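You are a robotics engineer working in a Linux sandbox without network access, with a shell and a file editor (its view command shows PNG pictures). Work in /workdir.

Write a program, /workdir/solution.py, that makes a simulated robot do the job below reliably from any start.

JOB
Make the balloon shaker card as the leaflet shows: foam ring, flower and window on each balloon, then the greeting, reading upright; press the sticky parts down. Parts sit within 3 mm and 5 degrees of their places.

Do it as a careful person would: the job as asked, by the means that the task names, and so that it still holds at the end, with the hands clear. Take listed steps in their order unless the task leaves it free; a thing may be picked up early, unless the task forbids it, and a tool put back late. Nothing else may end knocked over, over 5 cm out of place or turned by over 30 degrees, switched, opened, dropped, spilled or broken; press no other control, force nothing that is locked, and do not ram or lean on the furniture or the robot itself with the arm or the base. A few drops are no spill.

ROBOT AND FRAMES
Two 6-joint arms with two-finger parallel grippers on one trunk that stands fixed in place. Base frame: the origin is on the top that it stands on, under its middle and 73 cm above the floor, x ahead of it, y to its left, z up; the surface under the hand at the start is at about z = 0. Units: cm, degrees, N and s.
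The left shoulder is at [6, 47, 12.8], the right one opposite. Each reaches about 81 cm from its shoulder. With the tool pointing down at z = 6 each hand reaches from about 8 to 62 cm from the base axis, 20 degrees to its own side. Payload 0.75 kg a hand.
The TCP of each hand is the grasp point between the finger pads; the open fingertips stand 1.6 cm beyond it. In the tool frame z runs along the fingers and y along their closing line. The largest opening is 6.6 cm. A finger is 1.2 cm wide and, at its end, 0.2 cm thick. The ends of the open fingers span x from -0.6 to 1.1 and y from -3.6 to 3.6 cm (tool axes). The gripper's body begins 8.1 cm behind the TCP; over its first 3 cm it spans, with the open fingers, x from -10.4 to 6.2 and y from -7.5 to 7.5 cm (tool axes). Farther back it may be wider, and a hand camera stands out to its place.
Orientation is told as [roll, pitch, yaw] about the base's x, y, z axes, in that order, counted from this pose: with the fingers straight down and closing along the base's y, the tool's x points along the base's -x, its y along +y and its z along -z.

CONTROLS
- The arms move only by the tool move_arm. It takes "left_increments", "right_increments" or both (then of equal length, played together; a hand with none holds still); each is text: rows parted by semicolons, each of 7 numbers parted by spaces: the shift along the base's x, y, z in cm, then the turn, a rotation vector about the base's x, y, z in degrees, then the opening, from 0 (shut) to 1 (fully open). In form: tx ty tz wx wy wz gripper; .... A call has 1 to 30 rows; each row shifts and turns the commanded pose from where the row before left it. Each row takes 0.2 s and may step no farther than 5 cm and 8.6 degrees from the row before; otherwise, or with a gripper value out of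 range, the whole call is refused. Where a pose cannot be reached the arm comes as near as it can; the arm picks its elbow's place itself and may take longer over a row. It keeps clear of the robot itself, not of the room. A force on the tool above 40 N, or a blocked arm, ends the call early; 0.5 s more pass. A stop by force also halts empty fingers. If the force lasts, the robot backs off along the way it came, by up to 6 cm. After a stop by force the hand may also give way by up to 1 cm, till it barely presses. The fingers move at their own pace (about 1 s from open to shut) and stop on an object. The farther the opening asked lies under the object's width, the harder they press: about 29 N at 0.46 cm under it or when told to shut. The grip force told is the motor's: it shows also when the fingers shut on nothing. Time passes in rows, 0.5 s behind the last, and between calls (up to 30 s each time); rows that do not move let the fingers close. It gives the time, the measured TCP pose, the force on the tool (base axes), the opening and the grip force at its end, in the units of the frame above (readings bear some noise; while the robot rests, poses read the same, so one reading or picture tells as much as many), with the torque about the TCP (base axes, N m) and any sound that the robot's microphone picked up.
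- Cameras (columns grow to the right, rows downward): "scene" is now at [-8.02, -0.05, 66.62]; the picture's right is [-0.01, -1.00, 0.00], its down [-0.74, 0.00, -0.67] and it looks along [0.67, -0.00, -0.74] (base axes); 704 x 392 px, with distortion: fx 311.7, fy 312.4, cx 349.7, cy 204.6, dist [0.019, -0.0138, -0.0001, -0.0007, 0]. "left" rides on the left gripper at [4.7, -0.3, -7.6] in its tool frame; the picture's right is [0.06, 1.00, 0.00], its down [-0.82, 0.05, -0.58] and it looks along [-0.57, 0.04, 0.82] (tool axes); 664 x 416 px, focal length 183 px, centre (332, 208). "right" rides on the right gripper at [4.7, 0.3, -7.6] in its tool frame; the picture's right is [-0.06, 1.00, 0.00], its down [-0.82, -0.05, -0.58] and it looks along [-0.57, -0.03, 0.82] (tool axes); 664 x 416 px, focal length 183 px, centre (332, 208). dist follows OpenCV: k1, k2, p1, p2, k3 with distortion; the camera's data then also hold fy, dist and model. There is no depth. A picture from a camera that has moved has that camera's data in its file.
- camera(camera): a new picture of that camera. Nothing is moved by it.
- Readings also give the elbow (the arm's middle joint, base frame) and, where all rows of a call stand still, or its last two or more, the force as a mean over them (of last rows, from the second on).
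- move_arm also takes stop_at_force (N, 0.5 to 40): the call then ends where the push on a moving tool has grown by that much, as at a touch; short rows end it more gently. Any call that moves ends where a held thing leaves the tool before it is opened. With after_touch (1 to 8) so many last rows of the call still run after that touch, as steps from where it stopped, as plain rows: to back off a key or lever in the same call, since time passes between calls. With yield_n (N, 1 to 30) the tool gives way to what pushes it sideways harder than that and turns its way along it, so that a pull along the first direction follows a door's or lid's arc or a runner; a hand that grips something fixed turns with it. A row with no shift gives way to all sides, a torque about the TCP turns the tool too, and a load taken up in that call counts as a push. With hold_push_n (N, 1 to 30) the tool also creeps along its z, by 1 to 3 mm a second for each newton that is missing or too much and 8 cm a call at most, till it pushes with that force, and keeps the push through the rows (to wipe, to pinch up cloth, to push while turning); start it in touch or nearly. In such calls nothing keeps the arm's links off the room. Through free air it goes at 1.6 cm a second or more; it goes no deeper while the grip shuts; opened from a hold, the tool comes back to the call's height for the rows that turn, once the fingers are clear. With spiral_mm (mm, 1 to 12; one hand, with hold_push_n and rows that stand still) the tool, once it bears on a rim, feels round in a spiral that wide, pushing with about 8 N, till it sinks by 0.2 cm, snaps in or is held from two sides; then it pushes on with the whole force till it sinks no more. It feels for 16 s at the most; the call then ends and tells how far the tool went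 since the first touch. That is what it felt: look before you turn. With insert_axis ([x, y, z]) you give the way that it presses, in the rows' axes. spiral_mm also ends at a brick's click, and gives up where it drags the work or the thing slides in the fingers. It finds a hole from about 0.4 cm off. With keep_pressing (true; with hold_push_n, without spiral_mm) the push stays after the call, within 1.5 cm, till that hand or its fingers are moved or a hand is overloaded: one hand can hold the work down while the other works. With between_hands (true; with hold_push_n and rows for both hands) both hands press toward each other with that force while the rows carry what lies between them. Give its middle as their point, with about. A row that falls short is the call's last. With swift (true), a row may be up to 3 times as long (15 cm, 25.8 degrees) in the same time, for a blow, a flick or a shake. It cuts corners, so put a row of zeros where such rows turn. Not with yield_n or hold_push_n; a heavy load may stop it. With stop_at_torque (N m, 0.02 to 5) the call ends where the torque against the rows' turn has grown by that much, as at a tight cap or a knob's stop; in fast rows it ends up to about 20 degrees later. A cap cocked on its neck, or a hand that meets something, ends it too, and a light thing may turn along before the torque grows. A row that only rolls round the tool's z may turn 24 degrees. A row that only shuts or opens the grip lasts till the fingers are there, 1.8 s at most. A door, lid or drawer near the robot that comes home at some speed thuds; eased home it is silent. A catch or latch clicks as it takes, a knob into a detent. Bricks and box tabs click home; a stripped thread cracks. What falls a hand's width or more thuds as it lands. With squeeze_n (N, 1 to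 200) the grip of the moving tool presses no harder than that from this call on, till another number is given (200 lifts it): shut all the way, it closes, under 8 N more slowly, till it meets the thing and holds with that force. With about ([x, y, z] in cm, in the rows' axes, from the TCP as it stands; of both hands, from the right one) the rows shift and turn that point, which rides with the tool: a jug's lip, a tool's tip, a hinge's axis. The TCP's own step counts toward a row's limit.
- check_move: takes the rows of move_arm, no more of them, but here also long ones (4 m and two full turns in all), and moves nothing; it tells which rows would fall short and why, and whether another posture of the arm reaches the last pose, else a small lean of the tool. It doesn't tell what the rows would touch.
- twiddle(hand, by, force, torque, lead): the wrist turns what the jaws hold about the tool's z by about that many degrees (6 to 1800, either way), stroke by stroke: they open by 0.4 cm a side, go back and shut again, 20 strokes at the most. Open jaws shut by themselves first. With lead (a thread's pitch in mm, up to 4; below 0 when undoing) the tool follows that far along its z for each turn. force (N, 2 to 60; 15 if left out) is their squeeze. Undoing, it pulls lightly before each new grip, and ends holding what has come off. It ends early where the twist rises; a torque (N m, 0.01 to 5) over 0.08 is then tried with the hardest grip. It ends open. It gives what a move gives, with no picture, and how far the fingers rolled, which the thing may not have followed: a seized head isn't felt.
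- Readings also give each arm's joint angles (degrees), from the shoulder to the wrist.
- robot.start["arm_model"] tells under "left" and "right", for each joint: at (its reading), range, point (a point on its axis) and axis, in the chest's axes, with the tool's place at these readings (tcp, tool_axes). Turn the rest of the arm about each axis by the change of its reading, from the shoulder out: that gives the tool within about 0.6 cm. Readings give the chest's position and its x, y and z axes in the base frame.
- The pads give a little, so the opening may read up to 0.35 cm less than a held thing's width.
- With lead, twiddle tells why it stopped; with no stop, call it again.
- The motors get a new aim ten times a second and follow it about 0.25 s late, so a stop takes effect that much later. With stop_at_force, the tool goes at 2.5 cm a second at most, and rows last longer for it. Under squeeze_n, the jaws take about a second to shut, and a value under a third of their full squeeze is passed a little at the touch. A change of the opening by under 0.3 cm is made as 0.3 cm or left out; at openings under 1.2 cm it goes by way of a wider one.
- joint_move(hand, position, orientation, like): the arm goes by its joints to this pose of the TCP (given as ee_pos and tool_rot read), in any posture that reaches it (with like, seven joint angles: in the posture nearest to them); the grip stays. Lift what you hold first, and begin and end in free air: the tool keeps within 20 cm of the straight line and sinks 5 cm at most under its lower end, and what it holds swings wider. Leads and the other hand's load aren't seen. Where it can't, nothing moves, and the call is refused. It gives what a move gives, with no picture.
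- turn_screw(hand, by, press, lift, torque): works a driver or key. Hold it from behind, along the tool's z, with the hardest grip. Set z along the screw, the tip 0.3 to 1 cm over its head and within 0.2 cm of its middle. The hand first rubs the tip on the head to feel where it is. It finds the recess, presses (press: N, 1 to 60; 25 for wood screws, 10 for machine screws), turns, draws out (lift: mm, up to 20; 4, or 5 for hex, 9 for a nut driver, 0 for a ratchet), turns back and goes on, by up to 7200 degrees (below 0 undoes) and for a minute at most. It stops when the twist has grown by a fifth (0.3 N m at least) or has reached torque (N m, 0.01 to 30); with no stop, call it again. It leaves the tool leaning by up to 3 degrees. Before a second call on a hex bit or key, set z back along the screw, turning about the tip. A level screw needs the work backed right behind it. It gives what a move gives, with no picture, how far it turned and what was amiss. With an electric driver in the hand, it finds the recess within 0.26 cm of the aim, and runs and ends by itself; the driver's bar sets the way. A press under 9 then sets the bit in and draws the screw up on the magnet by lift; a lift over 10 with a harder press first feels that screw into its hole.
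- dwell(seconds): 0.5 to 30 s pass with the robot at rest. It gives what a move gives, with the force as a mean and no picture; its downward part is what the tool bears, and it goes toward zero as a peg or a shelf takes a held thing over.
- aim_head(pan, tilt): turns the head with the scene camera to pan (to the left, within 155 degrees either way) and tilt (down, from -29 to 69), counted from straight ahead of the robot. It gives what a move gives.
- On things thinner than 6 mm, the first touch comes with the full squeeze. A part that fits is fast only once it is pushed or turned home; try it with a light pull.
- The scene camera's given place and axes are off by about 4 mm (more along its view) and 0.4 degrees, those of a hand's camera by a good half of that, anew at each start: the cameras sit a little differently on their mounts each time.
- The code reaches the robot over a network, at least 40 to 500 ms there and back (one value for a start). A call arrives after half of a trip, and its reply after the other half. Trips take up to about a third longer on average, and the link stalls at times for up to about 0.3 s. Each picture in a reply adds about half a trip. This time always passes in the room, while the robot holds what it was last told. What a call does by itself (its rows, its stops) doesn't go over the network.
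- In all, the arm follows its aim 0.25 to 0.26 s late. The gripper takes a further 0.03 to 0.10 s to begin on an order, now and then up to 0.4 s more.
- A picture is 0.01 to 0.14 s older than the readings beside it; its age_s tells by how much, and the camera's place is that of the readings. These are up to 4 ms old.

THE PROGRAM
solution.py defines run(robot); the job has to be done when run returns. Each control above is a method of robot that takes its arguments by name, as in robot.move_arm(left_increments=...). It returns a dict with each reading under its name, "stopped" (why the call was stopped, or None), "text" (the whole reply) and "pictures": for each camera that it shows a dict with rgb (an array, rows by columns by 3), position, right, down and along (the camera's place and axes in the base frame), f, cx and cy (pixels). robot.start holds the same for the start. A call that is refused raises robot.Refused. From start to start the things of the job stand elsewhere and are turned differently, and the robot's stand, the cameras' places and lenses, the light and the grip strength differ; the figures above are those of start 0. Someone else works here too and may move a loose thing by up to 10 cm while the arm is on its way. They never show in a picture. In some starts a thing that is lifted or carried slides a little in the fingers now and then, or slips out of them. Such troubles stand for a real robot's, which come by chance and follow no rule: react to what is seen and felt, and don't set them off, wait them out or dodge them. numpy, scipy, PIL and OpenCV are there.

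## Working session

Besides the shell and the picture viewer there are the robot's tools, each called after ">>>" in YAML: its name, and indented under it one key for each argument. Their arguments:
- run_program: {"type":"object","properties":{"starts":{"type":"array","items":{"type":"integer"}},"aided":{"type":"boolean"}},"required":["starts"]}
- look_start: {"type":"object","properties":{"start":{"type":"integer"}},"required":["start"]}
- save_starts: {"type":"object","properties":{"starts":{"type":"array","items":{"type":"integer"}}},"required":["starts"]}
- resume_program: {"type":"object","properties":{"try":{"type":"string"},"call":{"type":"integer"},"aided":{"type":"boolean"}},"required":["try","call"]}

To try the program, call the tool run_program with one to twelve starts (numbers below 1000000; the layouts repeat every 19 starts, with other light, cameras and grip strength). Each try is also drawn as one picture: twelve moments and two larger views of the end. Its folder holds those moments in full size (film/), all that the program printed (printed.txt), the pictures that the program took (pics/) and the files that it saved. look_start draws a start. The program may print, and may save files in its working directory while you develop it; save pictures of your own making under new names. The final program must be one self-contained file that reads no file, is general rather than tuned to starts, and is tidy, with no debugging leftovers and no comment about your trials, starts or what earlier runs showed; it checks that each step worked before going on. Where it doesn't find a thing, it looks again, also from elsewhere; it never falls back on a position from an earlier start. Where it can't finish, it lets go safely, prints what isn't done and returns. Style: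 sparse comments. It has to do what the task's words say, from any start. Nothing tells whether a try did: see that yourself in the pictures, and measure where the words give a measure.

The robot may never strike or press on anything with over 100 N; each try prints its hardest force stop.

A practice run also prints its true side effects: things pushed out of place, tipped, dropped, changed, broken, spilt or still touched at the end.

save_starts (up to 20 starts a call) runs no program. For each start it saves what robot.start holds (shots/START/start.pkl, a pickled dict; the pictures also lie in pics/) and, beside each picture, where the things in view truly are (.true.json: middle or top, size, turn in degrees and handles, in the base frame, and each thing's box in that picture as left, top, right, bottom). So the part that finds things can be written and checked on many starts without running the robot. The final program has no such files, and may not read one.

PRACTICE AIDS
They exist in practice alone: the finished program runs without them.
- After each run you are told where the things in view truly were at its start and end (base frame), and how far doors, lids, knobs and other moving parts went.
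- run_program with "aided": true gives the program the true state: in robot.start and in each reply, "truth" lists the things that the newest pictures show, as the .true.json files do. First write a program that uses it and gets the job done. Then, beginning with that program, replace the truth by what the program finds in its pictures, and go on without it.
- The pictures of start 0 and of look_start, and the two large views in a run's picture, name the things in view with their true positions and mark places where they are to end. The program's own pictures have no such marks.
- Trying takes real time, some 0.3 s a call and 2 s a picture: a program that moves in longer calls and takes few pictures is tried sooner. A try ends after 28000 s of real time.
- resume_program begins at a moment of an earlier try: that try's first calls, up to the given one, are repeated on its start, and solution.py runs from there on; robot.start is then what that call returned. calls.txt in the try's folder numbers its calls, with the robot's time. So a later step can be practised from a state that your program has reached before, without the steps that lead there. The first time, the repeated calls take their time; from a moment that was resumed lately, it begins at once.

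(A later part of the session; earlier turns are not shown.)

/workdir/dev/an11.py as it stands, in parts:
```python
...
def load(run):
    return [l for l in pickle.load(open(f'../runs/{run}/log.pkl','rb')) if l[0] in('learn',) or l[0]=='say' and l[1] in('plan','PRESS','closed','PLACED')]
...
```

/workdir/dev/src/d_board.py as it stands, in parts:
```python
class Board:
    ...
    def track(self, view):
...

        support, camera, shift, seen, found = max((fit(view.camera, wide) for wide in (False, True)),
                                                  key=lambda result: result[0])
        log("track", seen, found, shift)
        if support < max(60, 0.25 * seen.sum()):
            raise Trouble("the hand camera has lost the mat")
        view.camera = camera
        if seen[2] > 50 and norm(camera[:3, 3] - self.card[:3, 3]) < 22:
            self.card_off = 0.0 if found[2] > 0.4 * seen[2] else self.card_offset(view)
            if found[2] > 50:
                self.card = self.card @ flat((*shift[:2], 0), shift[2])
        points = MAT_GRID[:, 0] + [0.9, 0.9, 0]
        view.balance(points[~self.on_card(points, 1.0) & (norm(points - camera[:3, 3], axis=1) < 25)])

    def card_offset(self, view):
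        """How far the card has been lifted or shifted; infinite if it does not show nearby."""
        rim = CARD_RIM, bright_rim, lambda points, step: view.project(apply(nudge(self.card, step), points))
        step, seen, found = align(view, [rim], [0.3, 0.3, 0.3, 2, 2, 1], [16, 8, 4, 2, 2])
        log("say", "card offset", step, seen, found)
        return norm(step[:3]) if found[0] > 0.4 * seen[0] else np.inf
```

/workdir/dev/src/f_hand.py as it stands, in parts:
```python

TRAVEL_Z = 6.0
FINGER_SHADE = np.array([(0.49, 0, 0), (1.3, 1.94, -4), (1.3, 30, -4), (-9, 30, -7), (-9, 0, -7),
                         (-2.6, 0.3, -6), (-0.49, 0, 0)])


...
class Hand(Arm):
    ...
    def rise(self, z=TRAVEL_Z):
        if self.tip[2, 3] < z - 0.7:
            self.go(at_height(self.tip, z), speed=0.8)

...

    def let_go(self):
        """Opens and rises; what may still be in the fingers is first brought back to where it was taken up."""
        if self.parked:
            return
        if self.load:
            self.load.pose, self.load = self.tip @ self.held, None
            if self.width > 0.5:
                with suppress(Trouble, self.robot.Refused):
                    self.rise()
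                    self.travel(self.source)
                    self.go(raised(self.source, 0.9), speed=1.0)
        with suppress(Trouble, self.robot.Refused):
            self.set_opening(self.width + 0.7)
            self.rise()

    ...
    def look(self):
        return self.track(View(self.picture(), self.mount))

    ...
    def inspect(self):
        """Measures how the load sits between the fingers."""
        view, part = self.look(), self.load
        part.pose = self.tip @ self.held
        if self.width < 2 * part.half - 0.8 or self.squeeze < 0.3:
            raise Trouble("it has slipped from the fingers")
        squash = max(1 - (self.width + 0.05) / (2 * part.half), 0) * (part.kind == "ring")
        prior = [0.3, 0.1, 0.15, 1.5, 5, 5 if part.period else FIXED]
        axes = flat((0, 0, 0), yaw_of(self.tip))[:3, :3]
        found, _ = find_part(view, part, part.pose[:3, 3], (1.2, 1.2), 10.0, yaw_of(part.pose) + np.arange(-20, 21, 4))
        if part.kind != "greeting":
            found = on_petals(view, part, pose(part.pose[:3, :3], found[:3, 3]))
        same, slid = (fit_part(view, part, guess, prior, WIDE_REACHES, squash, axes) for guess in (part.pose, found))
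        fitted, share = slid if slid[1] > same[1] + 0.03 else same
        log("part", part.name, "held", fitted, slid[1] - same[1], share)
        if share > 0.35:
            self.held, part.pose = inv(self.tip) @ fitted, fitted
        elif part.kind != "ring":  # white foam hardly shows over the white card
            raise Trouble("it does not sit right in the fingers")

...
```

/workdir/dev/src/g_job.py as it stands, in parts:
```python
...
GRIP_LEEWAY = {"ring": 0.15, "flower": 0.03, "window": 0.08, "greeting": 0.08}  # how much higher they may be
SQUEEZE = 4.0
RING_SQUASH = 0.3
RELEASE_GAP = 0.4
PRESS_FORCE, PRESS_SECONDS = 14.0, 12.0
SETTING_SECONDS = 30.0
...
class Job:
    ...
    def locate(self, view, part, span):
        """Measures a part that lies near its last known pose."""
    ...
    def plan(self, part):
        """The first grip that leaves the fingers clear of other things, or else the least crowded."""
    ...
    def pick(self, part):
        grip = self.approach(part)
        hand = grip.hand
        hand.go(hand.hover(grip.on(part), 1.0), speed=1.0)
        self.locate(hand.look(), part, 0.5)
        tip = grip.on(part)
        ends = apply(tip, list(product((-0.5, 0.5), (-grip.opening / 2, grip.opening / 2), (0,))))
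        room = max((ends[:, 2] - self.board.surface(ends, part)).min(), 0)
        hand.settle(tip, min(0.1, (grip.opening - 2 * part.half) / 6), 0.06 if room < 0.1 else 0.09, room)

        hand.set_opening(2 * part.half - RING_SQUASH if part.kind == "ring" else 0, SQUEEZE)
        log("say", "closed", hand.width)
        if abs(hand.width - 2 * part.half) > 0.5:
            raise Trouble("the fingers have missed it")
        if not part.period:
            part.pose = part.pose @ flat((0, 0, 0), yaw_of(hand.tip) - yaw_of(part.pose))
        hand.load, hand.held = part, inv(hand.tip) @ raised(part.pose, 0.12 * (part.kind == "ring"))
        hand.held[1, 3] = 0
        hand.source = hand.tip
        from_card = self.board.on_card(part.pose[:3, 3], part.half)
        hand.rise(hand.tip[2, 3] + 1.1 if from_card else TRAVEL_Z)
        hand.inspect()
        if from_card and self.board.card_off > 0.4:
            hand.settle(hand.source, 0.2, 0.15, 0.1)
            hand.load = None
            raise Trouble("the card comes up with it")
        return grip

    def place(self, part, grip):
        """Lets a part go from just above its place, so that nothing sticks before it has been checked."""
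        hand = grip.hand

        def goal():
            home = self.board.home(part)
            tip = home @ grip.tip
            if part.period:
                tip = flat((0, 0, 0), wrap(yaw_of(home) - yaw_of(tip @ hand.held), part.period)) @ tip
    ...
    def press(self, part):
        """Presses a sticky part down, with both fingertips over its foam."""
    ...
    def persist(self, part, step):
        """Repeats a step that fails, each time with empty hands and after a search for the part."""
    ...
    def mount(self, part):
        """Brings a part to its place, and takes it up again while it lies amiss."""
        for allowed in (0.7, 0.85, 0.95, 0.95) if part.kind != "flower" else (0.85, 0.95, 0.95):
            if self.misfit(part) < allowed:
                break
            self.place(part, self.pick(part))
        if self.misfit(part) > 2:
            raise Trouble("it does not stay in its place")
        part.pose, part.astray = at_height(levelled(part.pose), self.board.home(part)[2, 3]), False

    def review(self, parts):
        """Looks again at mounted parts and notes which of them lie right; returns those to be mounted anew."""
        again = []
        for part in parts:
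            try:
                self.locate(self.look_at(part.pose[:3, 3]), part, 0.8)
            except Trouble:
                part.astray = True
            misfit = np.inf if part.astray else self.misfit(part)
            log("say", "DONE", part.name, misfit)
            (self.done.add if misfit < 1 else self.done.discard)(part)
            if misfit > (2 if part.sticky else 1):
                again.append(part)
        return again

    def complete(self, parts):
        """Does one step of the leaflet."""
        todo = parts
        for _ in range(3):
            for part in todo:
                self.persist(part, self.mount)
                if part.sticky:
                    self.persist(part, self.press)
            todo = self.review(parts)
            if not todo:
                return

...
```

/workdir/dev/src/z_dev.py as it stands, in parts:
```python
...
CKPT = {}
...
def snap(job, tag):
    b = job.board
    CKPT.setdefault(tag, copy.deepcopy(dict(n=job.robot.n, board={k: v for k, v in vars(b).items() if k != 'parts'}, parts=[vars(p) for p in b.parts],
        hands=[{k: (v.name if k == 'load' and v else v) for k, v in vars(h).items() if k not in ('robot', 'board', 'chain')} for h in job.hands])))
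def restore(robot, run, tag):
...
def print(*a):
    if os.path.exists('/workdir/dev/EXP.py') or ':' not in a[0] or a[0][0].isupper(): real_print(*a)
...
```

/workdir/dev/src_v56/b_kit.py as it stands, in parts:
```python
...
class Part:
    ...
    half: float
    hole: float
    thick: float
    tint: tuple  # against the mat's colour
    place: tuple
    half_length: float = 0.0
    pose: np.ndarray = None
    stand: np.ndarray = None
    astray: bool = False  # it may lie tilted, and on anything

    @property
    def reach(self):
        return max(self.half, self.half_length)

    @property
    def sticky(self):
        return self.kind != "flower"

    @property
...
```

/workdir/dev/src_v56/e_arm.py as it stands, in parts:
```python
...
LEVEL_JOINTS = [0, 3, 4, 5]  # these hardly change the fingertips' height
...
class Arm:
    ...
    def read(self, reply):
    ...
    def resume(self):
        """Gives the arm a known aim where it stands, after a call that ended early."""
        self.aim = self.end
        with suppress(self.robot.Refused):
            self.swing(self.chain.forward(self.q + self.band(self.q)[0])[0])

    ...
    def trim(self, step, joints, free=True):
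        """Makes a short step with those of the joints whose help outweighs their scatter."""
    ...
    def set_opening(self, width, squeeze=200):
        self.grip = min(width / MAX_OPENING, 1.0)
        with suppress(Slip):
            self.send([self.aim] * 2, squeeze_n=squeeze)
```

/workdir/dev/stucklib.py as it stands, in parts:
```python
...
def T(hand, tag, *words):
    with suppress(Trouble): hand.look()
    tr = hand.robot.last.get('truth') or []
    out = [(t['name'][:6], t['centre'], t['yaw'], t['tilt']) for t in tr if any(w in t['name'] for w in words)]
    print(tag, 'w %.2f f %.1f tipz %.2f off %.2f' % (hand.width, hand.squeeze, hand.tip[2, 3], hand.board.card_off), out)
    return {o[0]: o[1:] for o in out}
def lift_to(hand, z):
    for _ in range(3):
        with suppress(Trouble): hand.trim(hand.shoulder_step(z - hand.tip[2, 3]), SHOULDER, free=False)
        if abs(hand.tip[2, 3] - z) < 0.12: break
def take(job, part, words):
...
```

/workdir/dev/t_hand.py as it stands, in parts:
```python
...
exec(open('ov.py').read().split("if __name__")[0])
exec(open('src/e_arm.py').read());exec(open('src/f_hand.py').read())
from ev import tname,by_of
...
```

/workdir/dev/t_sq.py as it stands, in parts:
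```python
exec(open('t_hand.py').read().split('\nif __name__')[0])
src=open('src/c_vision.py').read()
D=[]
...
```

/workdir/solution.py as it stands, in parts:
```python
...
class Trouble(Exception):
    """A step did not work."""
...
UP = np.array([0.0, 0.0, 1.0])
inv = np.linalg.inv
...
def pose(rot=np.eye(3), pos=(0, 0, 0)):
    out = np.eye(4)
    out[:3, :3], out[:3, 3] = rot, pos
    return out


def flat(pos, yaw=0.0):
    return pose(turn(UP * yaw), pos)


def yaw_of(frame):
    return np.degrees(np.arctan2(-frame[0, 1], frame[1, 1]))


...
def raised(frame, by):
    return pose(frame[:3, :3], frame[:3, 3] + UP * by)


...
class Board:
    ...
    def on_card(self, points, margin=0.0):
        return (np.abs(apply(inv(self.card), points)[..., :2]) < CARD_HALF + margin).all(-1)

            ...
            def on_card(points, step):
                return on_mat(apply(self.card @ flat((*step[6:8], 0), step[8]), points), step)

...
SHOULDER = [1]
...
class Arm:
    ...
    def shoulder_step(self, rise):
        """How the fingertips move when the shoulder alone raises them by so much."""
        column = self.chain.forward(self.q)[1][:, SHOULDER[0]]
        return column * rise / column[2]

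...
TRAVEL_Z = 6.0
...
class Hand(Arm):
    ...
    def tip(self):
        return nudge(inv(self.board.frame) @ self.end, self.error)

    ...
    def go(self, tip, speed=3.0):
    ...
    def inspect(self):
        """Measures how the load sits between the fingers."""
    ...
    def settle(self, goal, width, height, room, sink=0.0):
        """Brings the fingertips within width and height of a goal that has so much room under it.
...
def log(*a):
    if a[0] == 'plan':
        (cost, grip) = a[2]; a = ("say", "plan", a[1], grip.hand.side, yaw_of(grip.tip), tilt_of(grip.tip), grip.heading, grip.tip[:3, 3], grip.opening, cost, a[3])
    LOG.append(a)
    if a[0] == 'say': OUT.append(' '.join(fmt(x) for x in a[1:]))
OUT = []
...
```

>>> resume_program:
  try: "058_start1008"
  call: 98
  aided: true

```text
start 1008: the program ran to its end; ended at 197 s after 9 calls; force stops 0; side effects: sc ring medium is still touched; picture: runs/061_start1008/film.png
truly, at the start (base frame, cm): large sticky foam ring middle [33.5, 15.5, 2.9], turned -90.0 degrees; gold flower charm middle [25.5, 31.0, 2.8], turned -90.0 degrees; pink balloon window middle [33.5, -23.0, 2.7], turned -90.0 degrees; medium sticky foam ring middle [25.5, -14.5, 2.9], turned -90.0 degrees; purple flower charm middle [33.5, -30.0, 2.8], turned -90.0 degrees; teal balloon window middle [33.5, 24.0, 2.7], turned -90.0 degrees; small sticky foam ring middle [25.5, 23.0, 2.9], turned -90.0 degrees; red flower charm middle [33.5, 31.0, 2.8], turned -90.0 degrees; orange balloon window middle [33.5, -14.5, 2.7], turned -90.0 degrees; blue greeting strip middle [25.5, -25.7, 2.8], turned -90.0 degrees; printed balloon card middle [29.2, 0.5, 1.8], turned -90.0 degrees; shaker card board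 middle [32.0, 0.5, 1.4], turned -90.0 degrees; shaker card leaflet middle [58.3, -4.8, 13.3], turned -83.0 degrees
truly, at the end (base frame, cm): large sticky foam ring middle [31.1, 5.8, 3.2], turned -90.0 degrees; gold flower charm middle [25.5, 31.0, 2.8], turned -90.0 degrees; pink balloon window middle [33.5, -23.0, 2.7], turned -90.0 degrees; medium sticky foam ring middle [32.2, -0.4, 2.9], turned -88.0 degrees; purple flower charm middle [33.5, -30.0, 2.8], turned -90.0 degrees; teal balloon window middle [33.5, 24.0, 2.7], turned -90.0 degrees; small sticky foam ring middle [25.5, 23.0, 2.9], turned -90.0 degrees; red flower charm middle [33.5, 31.0, 2.8], turned -90.0 degrees; orange balloon window middle [33.5, -14.5, 2.7], turned -90.0 degrees; blue greeting strip middle [25.5, -25.7, 2.8], turned -90.0 degrees; shaker card board middle [32.0, 0.5, 1.4], turned -90.0 degrees; printed balloon card middle [29.2, 0.5, 2.6], turned -90.0 degrees; yellow t-shirt middle [33.5, 51.6, 2.8], its own corners (two of the hem, then the upper outer ends) [[39.8, 49.8, 0.2], [36.9, 58.5, 0.2], [33.9, 61.2, 0.1], [37.9, 43.4, 0.1]], the middle of its top edge [23.5, 53.7, 0.2], 21% lying open; shaker card leaflet middle [58.3, -4.8, 13.3], turned -83.0 degrees
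{'right_ee_pos': [32.66, -0.55, 3.53], 'right_tool_rot': [0.4, 1.9, 65.9], 'right_wrist_force': [0.0, -0.7, 0.1], 'right_mean force': [-0.12, -0.63, -1.1], 'right_moment': [0.09, -0.11, 0.01], 'right_gripper_width': 4.54, 'right_finger_force': 1.1, 'right_joint angles': [60.0, 43.8, 0.0, 59.4, 0.2, 78.8, -6.0], 'right_elbow': [18.51, -25.29, 30.3], "right joints allow a turn about the tool's z of": [180.0, -170.0]}
closed [('large ', [31.1, 5.9, 2.1], -90.0, 0), ('medium', [32.2, -0.3, 2.1], -88.0, 0), ('small ', [25.5, 23.0, 2.9], -90.0, 0), ('printe', [29.2, 0.6, 1.8], -90.0, 0)]
[32.67, -0.62, 3.59] 4.56 1.1 [-3.5, -6.0, -3.4] None
up [('large ', [31.1, 5.8, 2.1], -90.0, 0), ('medium', [32.2, -0.4, 2.1], -88.0, 0), ('small ', [25.5, 23.0, 2.9], -90.0, 0), ('printe', [29.2, 0.5, 1.8], -90.0, 0)]
[32.65, -0.69, 3.72] 4.56 1.8 [-2.4, -5.1, -5.5] None
up [('large ', [31.1, 5.8, 2.3], -90.0, 1), ('medium', [32.2, -0.4, 2.3], -88.0, 1), ('small ', [25.5, 23.0, 2.9], -90.0, 0), ('printe', [29.2, 0.5, 1.9], -90.0, 1)]
[32.63, -0.71, 4.13] 4.54 1.4 [-2.6, -5.7, -6.2] None
up [('large ', [31.1, 5.8, 2.9], -90.0, 3), ('medium', [32.2, -0.4, 2.6], -88.0, 3), ('small ', [25.5, 23.0, 2.9], -90.0, 0), ('printe', [29.2, 0.5, 2.3], -90.0, 3)]
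[32.64, -0.73, 4.4] 4.54 1.5 [-3.0, -3.9, -6.7] None
up [('large ', [31.1, 5.8, 3.2], -90.0, 3), ('medium', [32.2, -0.4, 2.9], -88.0, 3), ('small ', [25.5, 23.0, 2.9], -90.0, 0), ('printe', [29.2, 0.5, 2.6], -90.0, 3)]
```

```bash
cd /workdir/dev; cat > EXP.py <<'E'
exec(open('/workdir/dev/stucklib.py').read())
r0 = robot.start
job = restore(robot, '060_start1008', 'closed 21')
P = {p.name: p for p in job.board.parts}
hand = job.hands[1]; part = P['medium ring']; W = ('medium', 'printed')
hand.read(r0); hand.resume()
T(hand, 'closed', *W)
src = hand.tip
for a in (12, 12, -12, -12):
    with suppress(Trouble): hand.trim(np.r_[0, 0, 0, 0, 0, a], LEVEL_JOINTS, free=False)
    T(hand, 'twisted', *W)
lift_to(hand, src[2, 3] + 0.45); t = T(hand, 'lifted', *W)
if t['printe'][0][2] > 1.85:
    lift_to(hand, src[2, 3] + 0.05); T(hand, 'lowered', *W)
    hand.set_opening(4.0, 8); T(hand, 'firm', *W)
    for a in (12, 12, -12, -12):
        with suppress(Trouble): hand.trim(np.r_[0, 0, 0, 0, 0, a], LEVEL_JOINTS, free=False)
        T(hand, 'twisted', *W)
    lift_to(hand, src[2, 3] + 0.45); t = T(hand, 'lifted', *W)
snap(job, f'end {robot.n}'); print(list(CKPT))
E
```

```text
(no output)
```

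>>> resume_program:
  try: "058_start1008"
  call: 98
  aided: true

```text
start 1008: the program ran to its end; ended at 222 s after 13 calls; force stops 0; side effects: sc ring medium is still touched; picture: runs/062_start1008/film.png
truly, at the start (base frame, cm): large sticky foam ring middle [33.5, 15.5, 2.9], turned -90.0 degrees; gold flower charm middle [25.5, 31.0, 2.8], turned -90.0 degrees; pink balloon window middle [33.5, -23.0, 2.7], turned -90.0 degrees; medium sticky foam ring middle [25.5, -14.5, 2.9], turned -90.0 degrees; purple flower charm middle [33.5, -30.0, 2.8], turned -90.0 degrees; teal balloon window middle [33.5, 24.0, 2.7], turned -90.0 degrees; small sticky foam ring middle [25.5, 23.0, 2.9], turned -90.0 degrees; red flower charm middle [33.5, 31.0, 2.8], turned -90.0 degrees; orange balloon window middle [33.5, -14.5, 2.7], turned -90.0 degrees; blue greeting strip middle [25.5, -25.7, 2.8], turned -90.0 degrees; printed balloon card middle [29.2, 0.5, 1.8], turned -90.0 degrees; shaker card board middle [32.0, 0.5, 1.4], turned -90.0 degrees; shaker card leaflet middle [58.3, -4.8, 13.3], turned -83.0 degrees
truly, at the end (base frame, cm): large sticky foam ring middle [31.1, 5.9, 2.1], turned -90.0 degrees; gold flower charm middle [25.5, 31.0, 2.8], turned -90.0 degrees; pink balloon window middle [33.5, -23.0, 2.7], turned -90.0 degrees; medium sticky foam ring middle [32.2, -0.2, 2.5], turned -88.0 degrees; purple flower charm middle [33.5, -30.0, 2.8], turned -90.0 degrees; teal balloon window middle [33.5, 24.0, 2.7], turned -90.0 degrees; small sticky foam ring middle [25.5, 23.0, 2.9], turned -90.0 degrees; red flower charm middle [33.5, 31.0, 2.8], turned -90.0 degrees; orange balloon window middle [33.5, -14.5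, 2.7], turned -90.0 degrees; blue greeting strip middle [25.5, -25.7, 2.8], turned -90.0 degrees; shaker card board middle [32.0, 0.5, 1.4], turned -90.0 degrees; printed balloon card middle [29.2, 0.5, 1.8], turned -90.0 degrees; yellow t-shirt middle [33.5, 51.6, 2.8], its own corners (two of the hem, then the upper outer ends) [[39.8, 49.8, 0.2], [36.9, 58.5, 0.2], [33.9, 61.2, 0.1], [37.9, 43.4, 0.1]], the middle of its top edge [23.5, 53.7, 0.2], 21% lying open; shaker card leaflet middle [58.3, -4.8, 13.3], turned -83.0 degrees
closed w 4.54 f 1.3 tipz 1.96 off 0.00 [('medium', [32.3, -0.3, 2.1], -88.0, 0), ('printe', [29.2, 0.6, 1.8], -90.0, 0)]
twisted w 4.54 f 1.6 tipz 2.03 off 0.00 [('medium', [32.2, -0.3, 2.1], -76.0, 0), ('printe', [29.2, 0.5, 1.8], -90.0, 0)]
twisted w 4.54 f 1.5 tipz 2.08 off 0.00 [('medium', [32.4, -0.2, 2.2], -64.0, 0), ('printe', [29.2, 0.5, 1.8], -90.0, 0)]
twisted w 4.54 f 1.3 tipz 2.04 off 0.00 [('medium', [32.3, -0.3, 2.1], -76.0, 0), ('printe', [29.2, 0.5, 1.8], -90.0, 0)]
twisted w 4.54 f 1.5 tipz 2.02 off 0.00 [('medium', [32.2, -0.3, 2.1], -88.0, 0), ('printe', [29.2, 0.5, 1.8], -90.0, 0)]
lifted w 4.54 f 1.4 tipz 2.36 off 0.00 [('medium', [32.2, -0.2, 2.5], -88.0, 0), ('printe', [29.2, 0.5, 1.8], -90.0, 0)]
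['end 34']
```

```bash
cd /workdir/dev; cat > EXP.py <<'E'
exec(open('/workdir/dev/stucklib.py').read())
job = restore(robot, '062_start1008', 'end 34')
P = {p.name: p for p in job.board.parts}
hand = job.hands[1]; part = P['medium ring']
hand.set_opening(5.5); hand.rise(4.5); part.astray = False
job.locate(hand.look(), part, 0.8)
job.press(part)
for name in ('medium ring', 'large ring'):
    part = P[name]; W = (name[:5], 'printed')
    hand = take(job, part, W); src = hand.tip
    for a in (12, -12):
        with suppress(Trouble): hand.trim(np.r_[0, 0, 0, 0, 0, a], LEVEL_JOINTS, free=False)
        T(hand, 'twisted', *W)
    lift_to(hand, src[2, 3] + 0.45); T(hand, 'lifted', *W)
    lift_to(hand, src[2, 3] + 0.05)
    hand.set_opening(2 * part.half + 0.7); hand.rise(4.5)
E
```

```text
(no output)
```

>>> resume_program:
  try: "062_start1008"
  call: 111
  aided: true

```text
start 1008: the program ran to its end; ended at 374 s after 70 calls; force stops 0; side effects: none; picture: runs/063_start1008/film.png
truly, at the start (base frame, cm): large sticky foam ring middle [33.5, 15.5, 2.9], turned -90.0 degrees; gold flower charm middle [25.5, 31.0, 2.8], turned -90.0 degrees; pink balloon window middle [33.5, -23.0, 2.7], turned -90.0 degrees; medium sticky foam ring middle [25.5, -14.5, 2.9], turned -90.0 degrees; purple flower charm middle [33.5, -30.0, 2.8], turned -90.0 degrees; teal balloon window middle [33.5, 24.0, 2.7], turned -90.0 degrees; small sticky foam ring middle [25.5, 23.0, 2.9], turned -90.0 degrees; red flower charm middle [33.5, 31.0, 2.8], turned -90.0 degrees; orange balloon window middle [33.5, -14.5, 2.7], turned -90.0 degrees; blue greeting strip middle [25.5, -25.7, 2.8], turned -90.0 degrees; printed balloon card middle [29.2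, 0.5, 1.8], turned -90.0 degrees; shaker card board middle [32.0, 0.5, 1.4], turned -90.0 degrees; shaker card leaflet middle [58.3, -4.8, 13.3], turned -83.0 degrees
truly, at the end (base frame, cm): large sticky foam ring middle [31.2, 6.0, 2.3], turned -90.0 degrees; gold flower charm middle [25.5, 31.0, 2.8], turned -90.0 degrees; pink balloon window middle [33.5, -23.0, 2.7], turned -90.0 degrees; medium sticky foam ring middle [32.4, -0.2, 2.2], turned -100.0 degrees; purple flower charm middle [33.5, -30.0, 2.8], turned -90.0 degrees; teal balloon window middle [33.5, 24.0, 2.7], turned -90.0 degrees; small sticky foam ring middle [25.5, 23.0, 2.9], turned -90.0 degrees; red flower charm middle [33.5, 31.0, 2.8], turned -90.0 degrees; orange balloon window middle [33.5, -14.5, 2.7], turned -90.0 degrees; blue greeting strip middle [25.5, -25.7, 2.8], turned -90.0 degrees; printed balloon card middle [29.2, 0.6, 1.9], turned -90.0 degrees; shaker card board middle [32.0, 0.5, 1.4], turned -90.0 degrees; shaker card leaflet middle [58.3, -4.8, 13.3], turned -83.0 degrees
est [ 0.16 -0.    0.  ] 0.5171016296953439
down w 6.05 f 0.1 tipz 1.98 off 0.00 [('medium', [32.3, -0.2, 2.1], -88.0, 0), ('printe', [29.2, 0.5, 1.8], -90.0, 0)]
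closed w 4.48 f 1.7 tipz 1.98 off 0.00 [('medium', [32.3, -0.2, 2.1], -88.0, 0), ('printe', [29.2, 0.5, 1.8], -90.0, 0)]
twisted w 4.48 f 1.8 tipz 1.86 off 0.00 [('medium', [32.3, -0.4, 2.1], -87.0, 0), ('printe', [29.2, 0.5, 1.8], -90.0, 0)]
twisted w 4.48 f 1.6 tipz 1.93 off 0.00 [('medium', [32.4, -0.4, 2.2], -99.0, 0), ('printe', [29.2, 0.5, 1.8], -90.0, 0)]
lifted w 4.48 f 1.6 tipz 2.24 off 0.00 [('medium', [32.4, -0.4, 2.5], -99.0, 0), ('printe', [29.2, 0.5, 1.8], -90.0, 0)]
est [-0.06  0.02  0.  ] 0.21652292742066126
down w 6.59 f 0.0 tipz 2.05 off 0.00 [('large ', [31.2, 5.8, 2.1], -90.0, 0), ('printe', [29.2, 0.5, 1.8], -90.0, 0)]
closed w 5.29 f 5.6 tipz 2.04 off 0.00 [('large ', [31.2, 5.9, 2.1], -90.0, 0), ('printe', [29.2, 0.5, 1.8], -90.0, 0)]
twisted w 5.37 f 1.1 tipz 2.04 off 0.00 [('large ', [31.2, 5.8, 2.1], -90.0, 0), ('printe', [29.2, 0.5, 1.8], -90.0, 0)]
twisted w 5.32 f 1.5 tipz 2.07 off 0.00 [('large ', [31.2, 5.9, 2.1], -90.0, 0), ('printe', [29.2, 0.5, 1.8], -90.0, 0)]
lifted w 5.32 f 1.1 tipz 2.62 off 0.00 [('large ', [31.2, 5.9, 2.6], -91.0, 2), ('printe', [29.3, 0.5, 2.1], -90.0, 2)]
```

```bash
cd /workdir/dev; cp -r src src_v58; python3 - <<'E'
def sub(f,a,b):
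    s=open(f).read(); assert s.count(a)==1,(f,a,s.count(a)); open(f,'w').write(s.replace(a,b))
sub('src/g_job.py','''        from_card = self.board.on_card(part.pose[:3, 3], part.half)
        hand.rise(hand.tip[2, 3] + 1.1 if from_card else TRAVEL_Z)
        hand.inspect()
        if from_card and self.board.card_off > 0.4:
            hand.settle(hand.source, 0.2, 0.15, 0.1)
            hand.load = None
            raise Trouble("the card comes up with it")
        return grip
''','''        if self.board.on_card(part.pose[:3, 3], part.half):
            self.peel(part, hand)
        else:
            hand.rise()
            hand.inspect()
        return grip

    def peel(self, part, hand):
        """Lifts a part a little off the card, with a twist to free it where it may have begun to stick."""
        for angles in ((12, -12) if part.sticky else (), (-20, 20)):
            for angle in angles:
                hand.trim(hand.shoulder_step(0.15) + np.r_[0, 0, 0, UP * angle], SHOULDER + LEVEL_JOINTS, free=False)
            hand.go(raised(hand.source, 1.1), speed=0.8)
            hand.inspect()
            log("say", "peel", angles, self.board.card_off)
            if self.board.card_off < 0.4:
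                return
            hand.settle(hand.source, 0.08, 0.15, 0.1)
        hand.load, part.stuck = None, True
        raise Trouble("the card comes up with it")
''')
sub('src/g_job.py','''            if self.misfit(part) < allowed:
''','''            if self.misfit(part) < (1 if part.stuck else allowed):
''')
sub('src/g_job.py','''                    self.persist(part, self.press)
''','''                    self.persist(part, self.press)
                self.note(part)
''')
sub('src/g_job.py','''    def review(self, parts):
        """Looks again at mounted parts and notes which of them lie right; returns those to be mounted anew."""
''','''    def note(self, part):
        """Records whether a mounted part lies right; returns its misfit."""
        misfit = np.inf if part.astray else self.misfit(part)
        (self.done.add if misfit < 1 else self.done.discard)(part)
        return misfit

    def review(self, parts):
        """Looks again at mounted parts; returns those to be mounted anew."""
''')
sub('src/g_job.py','''            misfit = np.inf if part.astray else self.misfit(part)
            log("say", "DONE", part.name, misfit)
            (self.done.add if misfit < 1 else self.done.discard)(part)
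            if misfit > (2 if part.sticky else 1):
''','''            log("say", "DONE", part.name, self.note(part))
            if self.note(part) > (2 if part.sticky else 1):
''')
sub('src/b_kit.py','''    astray: bool = False  # it may lie tilted, and on anything
''','''    astray: bool = False  # it may lie tilted, and on anything
    stuck: bool = False  # it would not come off the card
''')
E
cat > EXP.py <<'E'
exec(open('/workdir/dev/stucklib.py').read())
r0 = robot.start
job = restore(robot, '060_start1008', 'closed 21')
P = {p.name: p for p in job.board.parts}
hand = job.hands[1]; part = P['medium ring']; W = ('medium', 'printed')
grip = job.plan(part)
hand.read(r0); hand.resume()
T(hand, 'closed', *W)
part.pose = part.pose @ flat((0, 0, 0), yaw_of(hand.tip) - yaw_of(part.pose))
hand.load, hand.held = part, inv(hand.tip) @ raised(part.pose, 0.12)
hand.held[1, 3] = 0
hand.source = hand.tip
job.peel(part, hand)
T(hand, 'peeled', *W)
job.place(part, grip)
T(hand, 'placed', *W)
job.press(part)
T(hand, 'pressed', *W)
print([o for o in OUT if 'settle' not in o])
E
cat src/[a-z]_*.py > ../solution.py; grep -n "^PLACE_TOL" -A4 src/g_job.py
```

```text
12:PLACE_TOLERANCE, TURN_TOLERANCE = 0.3, 5.0
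13-ATTEMPTS = 7
14-LEANS = range(0, 36, 4)
15-
16-
```

>>> resume_program:
  try: "058_start1008"
  call: 98
  aided: true

```text
start 1008: the program ran to its end; ended at 274 s after 36 calls; force stops 0; side effects: none; picture: runs/064_start1008/film.png
truly, at the start (base frame, cm): large sticky foam ring middle [33.5, 15.5, 2.9], turned -90.0 degrees; gold flower charm middle [25.5, 31.0, 2.8], turned -90.0 degrees; pink balloon window middle [33.5, -23.0, 2.7], turned -90.0 degrees; medium sticky foam ring middle [25.5, -14.5, 2.9], turned -90.0 degrees; purple flower charm middle [33.5, -30.0, 2.8], turned -90.0 degrees; teal balloon window middle [33.5, 24.0, 2.7], turned -90.0 degrees; small sticky foam ring middle [25.5, 23.0, 2.9], turned -90.0 degrees; red flower charm middle [33.5, 31.0, 2.8], turned -90.0 degrees; orange balloon window middle [33.5, -14.5, 2.7], turned -90.0 degrees; blue greeting strip middle [25.5, -25.7, 2.8], turned -90.0 degrees; printed balloon card middle [29.2, 0.5, 1.8], turned -90.0 degrees; shaker card board middle [32.0, 0.5, 1.4], turned -90.0 degrees; shaker card leaflet middle [58.3, -4.8, 13.3], turned -83.0 degrees
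truly, at the end (base frame, cm): large sticky foam ring middle [30.9, 6.1, 2.4], turned -90.0 degrees; gold flower charm middle [25.5, 31.0, 2.8], turned -90.0 degrees; pink balloon window middle [33.5, -23.0, 2.7], turned -90.0 degrees; medium sticky foam ring middle [32.0, -0.1, 2.4], turned -88.0 degrees; purple flower charm middle [33.5, -30.0, 2.8], turned -90.0 degrees; teal balloon window middle [33.5, 24.0, 2.7], turned -90.0 degrees; small sticky foam ring middle [25.5, 23.0, 2.9], turned -90.0 degrees; red flower charm middle [33.5, 31.0, 2.8], turned -90.0 degrees; orange balloon window middle [33.5, -14.5, 2.7], turned -90.0 degrees; blue greeting strip middle [25.5, -25.7, 2.8], turned -90.0 degrees; shaker card board middle [32.0, 0.5, 1.4], turned -90.0 degrees; printed balloon card middle [28.9, 0.8, 2.1], turned -90.0 degrees; shaker card leaflet middle [58.3, -4.8, 13.3], turned -83.0 degrees
closed w 4.54 f 1.3 tipz 1.96 off 0.00 [('medium', [32.3, -0.3, 2.1], -88.0, 0), ('printe', [29.2, 0.6, 1.8], -90.0, 0)]
peeled w 4.54 f 1.2 tipz 2.93 off 0.00 [('medium', [32.1, -0.6, 2.9], -88.0, 0), ('printe', [29.0, 0.3, 2.6], -90.0, 0)]
placed w 5.54 f 0.1 tipz 4.24 off 0.44 [('medium', [32.1, -0.2, 2.3], -88.0, 2), ('printe', [29.0, 0.7, 2.1], -90.0, 2)]
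])
    ~~~~~~~~~~~~^^^^^^^^^^^^^^^^^^^^^^^^^^^^^^^^^^^^^^^^^^^^^^^^^^^^^^^^^^^^^^^^^^^^^^^^^^^^^^^^^^
  File "solution.py", line 272, in balance
    seen = self.sample(uv)[self.sees(uv)]
           ~~~~~~~~~~~^^^^
  File "solution.py", line 258, in sample
    grid = np.clip(uv, -9, 9999).astype(np.float32).reshape(len(uv), -1, 2)
ValueError: cannot reshape array of size 0 into shape (0,newaxis,2)
```

```bash
cd /workdir/dev; cat ../runs/064_start1008/say.txt | grep -v settle | head -20; python3 - <<'E'
import pickle,numpy as np
np.set_printoptions(precision=2,suppress=True,linewidth=200)
exec(open('src/a_geom.py').read())
import sys,types
class U(pickle.Unpickler):
    def find_class(s,m,n):
        try: return super().find_class(m,n)
        except Exception: return type(n,(),{})
for run in ('064','062'):
    L=U(open(f'../runs/{run}_start1008/log.pkl','rb')).load()
    for l in L[:34]:
        if l[0]=='move': r=l[3];print(run,'move',r['right_ee_pos'],r['right_tool_rot'],r['right_finger_force'],r['right_wrist_force'],r['stopped'],[(t['centre'],t['yaw']) for t in r.get('truth') or [] if 'medium' in t['name'] or 'printed' in t['name']])
        if l[0]=='track': print('  track',l[1:])
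        if l[0]=='look': print('  look',l[2][:3,3],l[3])
E
```

```text
plan medium ring right 67.50 0.00 0.03 [0.   0.   0.15] 6.00 0.00 1
peel 12 -12 0.00
card offset [-0.02  0.27  0.65  1.26 -0.82  0.04] [94.] [91]
down [ 0.09 -0.07 -0.12 -0.71 -0.77  0.05]
card offset [-0.22  0.18  0.34  1.03  1.31  0.04] [114.] [111]
PLACED medium ring 0.17 0.00
card offset [-0.22  0.17  0.34  1.06  1.33  0.03] [113.] [112]
== press medium ring 41
PRESS medium ring 21.31
Traceback (most recent call last):
  File "solution.py", line 1464, in run
    exec(open('/workdir/dev/EXP.py').read(), {**globals(), 'robot': robot})
    ~~~~^^^^^^^^^^^^^^^^^^^^^^^^^^^^^^^^^^^^^^^^^^^^^^^^^^^^^^^^^^^^^^^^^^^
  File "<string>", line 18, in <module>
  File "<string>", line 16, in T
  File "solution.py", line 906, in look
    return self.track(View(self.picture(), self.mount))
           ~~~~~~~~~~^^^^^^^^^^^^^^^^^^^^^^^^^^^^^^^^^^
  File "solution.py", line 916, in track
    self.board.track(view)
064 move [32.66, -0.53, 3.72] [1.0, 1.6, 77.9] 1.6 [-2.5, -6.5, -0.9] None [([32.3, -0.4, 2.2], -88.0), ([29.2, 0.5, 1.9], -90.0)]
064 move [32.77, -0.44, 3.89] [0.5, 1.3, 66.0] 2.2 [6.3, 12.4, 2.2] None [([32.3, -0.3, 2.3], -88.0), ([29.2, 0.6, 2.0], -90.0)]
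064 move [32.61, -0.68, 4.45] [0.5, 2.2, 66.0] 1.2 [-5.4, -10.2, -4.8] None [([32.1, -0.6, 2.9], -88.0), ([29.0, 0.3, 2.5], -90.0)]
  track (array([244.,  62., 102.]), array([155,  43,  46]), array([0.23, 0.  , 0.09]))
  look [ 0.02 -0.98  2.92] [-0.97  0.55  0.06  1.86 -1.08  1.89]
  track (array([245.,  62., 102.]), array([157,  45,  46]), array([0.23, 0.  , 0.09]))
  look [ 0.02 -0.97  2.93] [-0.97  0.56  0.07  1.87 -1.11  1.89]
064 move [32.72, -0.22, 4.53] [0.7, 0.9, 65.9] 1.3 [6.4, 10.3, 0.7] None [([32.2, -0.1, 2.9], -88.0), ([29.2, 0.8, 2.6], -90.0)]
064 move [32.73, -0.19, 4.29] [0.7, 1.0, 65.9] 1.6 [2.0, 5.4, 0.1] None [([32.3, 0.0, 2.7], -88.0), ([29.2, 0.8, 2.4], -90.0)]
  track (array([235.,  61.,  96.]), array([172,  45,   5]), array([-0.  ,  0.05,  0.06]))
  look [ 0.23 -0.47  2.76] [-0.88  0.53  0.06  1.91 -0.82  1.89]
064 move [32.64, -0.2, 4.29] [0.9, 1.1, 65.9] 1.5 [-2.2, -2.8, -2.1] None [([32.2, -0.1, 2.7], -88.0), ([29.1, 0.8, 2.4], -90.0)]
  track (array([194.,  59.,  94.]), array([144,  42,  94]), array([ 0.02, -0.  ,  0.02]))
  look [ 0.2  -0.85  1.96] [-0.85  0.55  0.03  1.85 -0.8   1.87]
062 move [32.63, -0.53, 3.61] [0.9, 1.8, 77.7] 1.6 [0.7, -1.4, -0.9] None [([32.2, -0.3, 2.1], -76.0), ([29.2, 0.5, 1.8], -90.0)]
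  track (array([191.,  46.,  91.]), array([118,  29,  90]), array([ 0.01,  0.02, -0.03]))
  look [ 0.2  -0.87  2.03] [-0.86  0.52  0.01  1.74 -0.78  1.78]
062 move [32.69, -0.43, 3.65] [1.3, 1.2, 89.8] 1.5 [4.7, 8.9, 1.3] None [([32.4, -0.2, 2.2], -64.0), ([29.2, 0.5, 1.8], -90.0)]
  track (array([185.,  25.,  90.]), array([132,  12,  88]), array([-0.  ,  0.  , -0.02]))
  look [ 0.32 -0.76  2.08] [-0.85  0.53  0.02  1.69 -0.85  1.7 ]
062 move [32.64, -0.48, 3.59] [0.9, 1.6, 78.0] 1.3 [0.0, -0.6, 0.0] None [([32.3, -0.3, 2.1], -76.0), ([29.2, 0.5, 1.8], -90.0)]
  track (array([188.,  46.,  91.]), array([122,  30,  90]), array([ 0.  ,  0.01, -0.  ]))
  look [ 0.21 -0.82  2.04] [-0.86  0.51  0.04  1.71 -0.81  1.72]
062 move [32.66, -0.49, 3.57] [0.5, 1.7, 66.1] 1.5 [0.2, -2.0, 0.2] None [([32.2, -0.3, 2.1], -88.0), ([29.2, 0.5, 1.8], -90.0)]
  track (array([201.,  60.,  94.]), array([144,  41,  93]), array([-0.  , -0.03,  0.05]))
  look [ 0.17 -0.79  2.02] [-0.87  0.54  0.04  1.81 -0.82  1.88]
062 move [32.67, -0.53, 3.79] [0.5, 1.8, 66.1] 1.2 [6.2, 11.6, 0.7] None [([32.2, -0.3, 2.4], -88.0), ([29.2, 0.5, 1.8], -90.0)]
062 move [32.65, -0.46, 3.91] [0.6, 1.6, 66.1] 1.4 [6.4, 10.2, 1.3] None [([32.2, -0.2, 2.5], -88.0), ([29.2, 0.5, 1.8], -90.0)]
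  track (array([219.,  60.,  96.]), array([150,  43,  95]), array([-0.  , -0.01,  0.03]))
  look [ 0.16 -0.74  2.36] [-0.87  0.55  0.04  1.86 -0.87  1.87]
```

```bash
cd /workdir/dev; python3 - <<'E'
def sub(f,a,b):
    s=open(f).read(); assert s.count(a)==1,(f,a,s.count(a)); open(f,'w').write(s.replace(a,b))
s=open('src/g_job.py').read()
i=s.index('    def peel(self'); j=s.index('    def place(self')
s=s[:i]+'''    def peel(self, part, hand):
        """Lifts a part a little off the card, after a twist to free it where it may have begun to stick."""
        for angle, squash in ((15 * part.sticky, 0.9), (-20, 1.3)):
            if angle:
                hand.clasp(part, squash, 2 * SQUEEZE if part.kind == "ring" else SQUEEZE)
                hand.trim(np.r_[0, 0, 0, UP * angle], LEVEL_JOINTS, free=False)
            hand.go(raised(hand.tip, 1.1), speed=0.8)
            hand.clasp(part)
            hand.inspect()
            log("say", "peel", angle, self.board.card_off)
            if self.board.card_off < 0.3:
                return
            hand.settle(flat((0, 0, 0), yaw_of(hand.tip) - yaw_of(hand.source)) @ hand.source, 0.08, 0.15, 0.1)
        hand.load, part.stuck = None, True
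        raise Trouble("the card comes up with it")

'''+s[j:]
open('src/g_job.py','w').write(s)
sub('src/g_job.py','''            hand.settle(flat((0, 0, 0), yaw_of(hand.tip) - yaw_of(hand.source)) @ hand.source, 0.08, 0.15, 0.1)
''','''            hand.settle(pose(hand.tip[:3, :3], hand.source[:3, 3]), 0.08, 0.15, 0.1)
''')
sub('src/g_job.py','''        hand.set_opening(2 * part.half - RING_SQUASH if part.kind == "ring" else 0, SQUEEZE)
''','''        hand.clasp(part)
''')
sub('src/g_job.py','''SQUEEZE = 4.0
RING_SQUASH = 0.3
''','')
sub('src/f_hand.py','''TRAVEL_Z = 6.0
''','''TRAVEL_Z = 6.0
SQUEEZE = 4.0
RING_SQUASH = 0.3
''')
sub('src/f_hand.py','''    def let_go(self):
''','''    def clasp(self, part, squash=RING_SQUASH, squeeze=SQUEEZE):
        """Shuts the fingers gently on a part; on foam only so far that it is squashed a little."""
        self.set_opening(2 * part.half - squash if part.kind == "ring" else 0, squeeze)

    def let_go(self):
''')
sub('src/d_board.py','''            self.card_off = 0.0 if found[2] > 0.4 * seen[2] else self.card_offset(view)
            if found[2] > 50:
''','''            self.card_off = 0.0 if found[2] > 0.75 * seen[2] else self.card_offset(view)
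            if found[2] > 50 and self.card_off < 0.3:
''')
sub('src/c_vision.py','''        grid = np.clip(uv, -9, 9999).astype(np.float32).reshape(len(uv), -1, 2)
''','''        if not len(uv):
            raise Trouble("the picture shows nothing to go by")
        grid = np.clip(uv, -9, 9999).astype(np.float32).reshape(len(uv), -1, 2)
''')
E
cat > EXP.py <<'E'
exec(open('/workdir/dev/stucklib.py').read())
r0 = robot.start
job = restore(robot, '060_start1008', 'closed 21')
P = {p.name: p for p in job.board.parts}
hand = job.hands[1]; part = P['medium ring']; W = ('medium', 'printed')
grip = job.plan(part)
hand.read(r0); hand.resume()
T(hand, 'closed', *W)
part.pose = part.pose @ flat((0, 0, 0), yaw_of(hand.tip) - yaw_of(part.pose))
hand.load, hand.held = part, inv(hand.tip) @ raised(part.pose, 0.12)
hand.held[1, 3] = 0
hand.source = hand.tip
job.peel(part, hand)
T(hand, 'peeled', *W)
job.place(part, grip)
T(hand, 'placed', *W)
part = P['large ring']; W = ('large', 'printed')
try:
    grip = job.pick(part)
    T(grip.hand, 'peeled', *W)
    job.place(part, grip)
    T(grip.hand, 'placed', *W)
except Trouble as t: print('Trouble', t)
print([o for o in OUT if 'settle' not in o])
E
cat > mvs.py <<'E'
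import pickle,numpy as np,sys
np.set_printoptions(precision=2,suppress=True,linewidth=200)
class U(pickle.Unpickler):
    def find_class(s,m,n):
        try: return super().find_class(m,n)
        except Exception: return type(n,(),{})
run,word,a,b=sys.argv[1:5]
L=[l for l in U(open(f'../runs/{run}/log.pkl','rb')).load() if l[0] in('move','track')]
for i,l in list(enumerate(L))[int(a):int(b)]:
    if l[0]=='move': r=l[3];s=l[1];print(i,r[s+'_ee_pos'],r[s+'_tool_rot'][2],r[s+'_gripper_width'],r[s+'_finger_force'],(r['stopped'] or '')[:30],[(t['centre'],t['yaw']) for t in r.get('truth') or [] if word in t['name'] or 'printed' in t['name']])
    else: print(i,'  track',*l[1:3])
E
cat src/[a-z]_*.py > ../solution.py
```

```text
(no output)
```

>>> resume_program:
  try: "058_start1008"
  call: 98
  aided: true

```text
start 1008: the program ran to its end; ended at 205 s after 8 calls; force stops 0; side effects: none; picture: runs/065_start1008/film.png
truly, at the start (base frame, cm): large sticky foam ring middle [33.5, 15.5, 2.9], turned -90.0 degrees; gold flower charm middle [25.5, 31.0, 2.8], turned -90.0 degrees; pink balloon window middle [33.5, -23.0, 2.7], turned -90.0 degrees; medium sticky foam ring middle [25.5, -14.5, 2.9], turned -90.0 degrees; purple flower charm middle [33.5, -30.0, 2.8], turned -90.0 degrees; teal balloon window middle [33.5, 24.0, 2.7], turned -90.0 degrees; small sticky foam ring middle [25.5, 23.0, 2.9], turned -90.0 degrees; red flower charm middle [33.5, 31.0, 2.8], turned -90.0 degrees; orange balloon window middle [33.5, -14.5, 2.7], turned -90.0 degrees; blue greeting strip middle [25.5, -25.7, 2.8], turned -90.0 degrees; printed balloon card middle [29.2, 0.5, 1.8], turned -90.0 degrees; shaker card board middle [32.0,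 0.5, 1.4], turned -90.0 degrees; shaker card leaflet middle [58.3, -4.8, 13.3], turned -83.0 degrees
truly, at the end (base frame, cm): large sticky foam ring middle [31.1, 5.9, 2.1], turned -90.0 degrees; gold flower charm middle [25.5, 31.0, 2.8], turned -90.0 degrees; pink balloon window middle [33.5, -23.0, 2.7], turned -90.0 degrees; medium sticky foam ring middle [32.1, -0.3, 2.1], turned -76.0 degrees; purple flower charm middle [33.5, -30.0, 2.8], turned -90.0 degrees; teal balloon window middle [33.5, 24.0, 2.7], turned -90.0 degrees; small sticky foam ring middle [25.5, 23.0, 2.9], turned -90.0 degrees; red flower charm middle [33.5, 31.0, 2.8], turned -90.0 degrees; orange balloon window middle [33.5, -14.5, 2.7], turned -90.0 degrees; blue greeting strip middle [25.5, -25.7, 2.8], turned -90.0 degrees; shaker card board middle [32.0, 0.5, 1.4], turned -90.0 degrees; printed balloon card middle [29.2, 0.5, 1.8], turned -90.0 degrees; yellow t-shirt middle [33.5, 51.6, 2.8], its own corners (two of the hem, then the upper outer ends) [[39.8, 49.8, 0.2], [36.9, 58.5, 0.2], [33.9, 61.2, 0.1], [37.9, 43.4, 0.1]], the middle of its top edge [23.5, 53.7, 0.2], 21% lying open; shaker card leaflet middle [58.3, -4.8, 13.3], turned -83.0 degrees
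closed w 4.54 f 1.3 tipz 1.97 off 0.00 [('medium', [32.3, -0.3, 2.1], -88.0, 0), ('printe', [29.2, 0.6, 1.8], -90.0, 0)]
kdir/dev/EXP.py').read(), {**globals(), 'robot': robot})
    ~~~~^^^^^^^^^^^^^^^^^^^^^^^^^^^^^^^^^^^^^^^^^^^^^^^^^^^^^^^^^^^^^^^^^^^
  File "<string>", line 13, in <module>
  File "solution.py", line 1216, in peel
    hand.inspect()
    ~~~~~~~~~~~~^^
  File "solution.py", line 935, in inspect
    raise Trouble("it has slipped from the fingers")
<run_path>.Trouble: it has slipped from the fingers
```

```bash
cd /workdir/dev; python3 mvs.py 065_start1008 medium 0 20; cd ..; ls runs/065_start1008/pics | tail -4
```

```text
0   track [194.  60.  94.] [141  42  94]
1 [32.68, -0.55, 3.53] 65.9 4.19 5.6  [([32.3, -0.3, 2.1], -88.0), ([29.2, 0.6, 1.8], -90.0)]
2 [32.6, -0.5, 3.59] 80.8 4.02 5.9  [([32.2, -0.3, 2.2], -77.0), ([29.2, 0.5, 1.8], -90.0)]
3 [32.61, -0.49, 3.6] 80.8 4.02 6.2  [([32.3, -0.3, 2.2], -77.0), ([29.2, 0.5, 1.8], -90.0)]
4 [32.54, -0.51, 4.5] 81.1 4.02 5.6  [([32.2, -0.3, 3.1], -77.0), ([29.2, 0.5, 1.8], -90.0)]
5 [32.54, -0.46, 4.47] 81.1 4.54 0.2  [([32.1, -0.3, 2.1], -76.0), ([29.2, 0.5, 1.8], -90.0)]
6   track [212.  45.  96.] [146  26  96]
128_right.json
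128_right.png
135_right.json
135_right.png
```

```bash
cd /workdir/dev; python3 - <<'E'
def sub(f,a,b):
    s=open(f).read(); assert s.count(a)==1,(f,a,s.count(a)); open(f,'w').write(s.replace(a,b))
s=open('src/g_job.py').read()
i=s.index('    def peel(self'); j=s.index('    def place(self')
s=s[:i]+'''    def peel(self, part, hand):
        """Lifts a part a little off the card, after a twist to free it where it may have begun to stick."""
        for angle, squash in ((15 * part.sticky, 0.7), (-20, 1.1)):
            if part.kind == "ring":
                hand.set_opening(2 * part.half - squash, 2 * SQUEEZE)
            if angle:
                hand.trim(np.r_[0, 0, 0, UP * angle], LEVEL_JOINTS, free=False)
            hand.go(raised(hand.tip, 1.1), speed=0.8)
            hand.inspect()
            log("say", "peel", angle, self.board.card_off)
            if self.board.card_off < 0.3:
                return
            hand.settle(pose(hand.tip[:3, :3], hand.source[:3, 3]), 0.08, 0.15, 0.1)
        hand.load, part.stuck = None, True
        raise Trouble("the card comes up with it")

'''+s[j:]
open('src/g_job.py','w').write(s)
sub('src/g_job.py','''        hand.clasp(part)
''','''        hand.set_opening(2 * part.half - RING_SQUASH if part.kind == "ring" else 0, SQUEEZE)
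''')
sub('src/g_job.py','''RELEASE_GAP = 0.4
''','''SQUEEZE = 4.0
RING_SQUASH = 0.3
RELEASE_GAP = 0.4
''')
sub('src/f_hand.py','''SQUEEZE = 4.0
RING_SQUASH = 0.3
''','')
sub('src/f_hand.py','''    def clasp(self, part, squash=RING_SQUASH, squeeze=SQUEEZE):
        """Shuts the fingers gently on a part; on foam only so far that it is squashed a little."""
        self.set_opening(2 * part.half - squash if part.kind == "ring" else 0, squeeze)

''','')
sub('src/f_hand.py','''        if self.width < 2 * part.half - 0.8 or self.squeeze < 0.3:
''','''        if self.squeeze < 0.3 or (part.kind != "ring" and self.width < 2 * part.half - 0.8):
''')
E
cat src/[a-z]_*.py > ../solution.py
```

```text
(no output)
```

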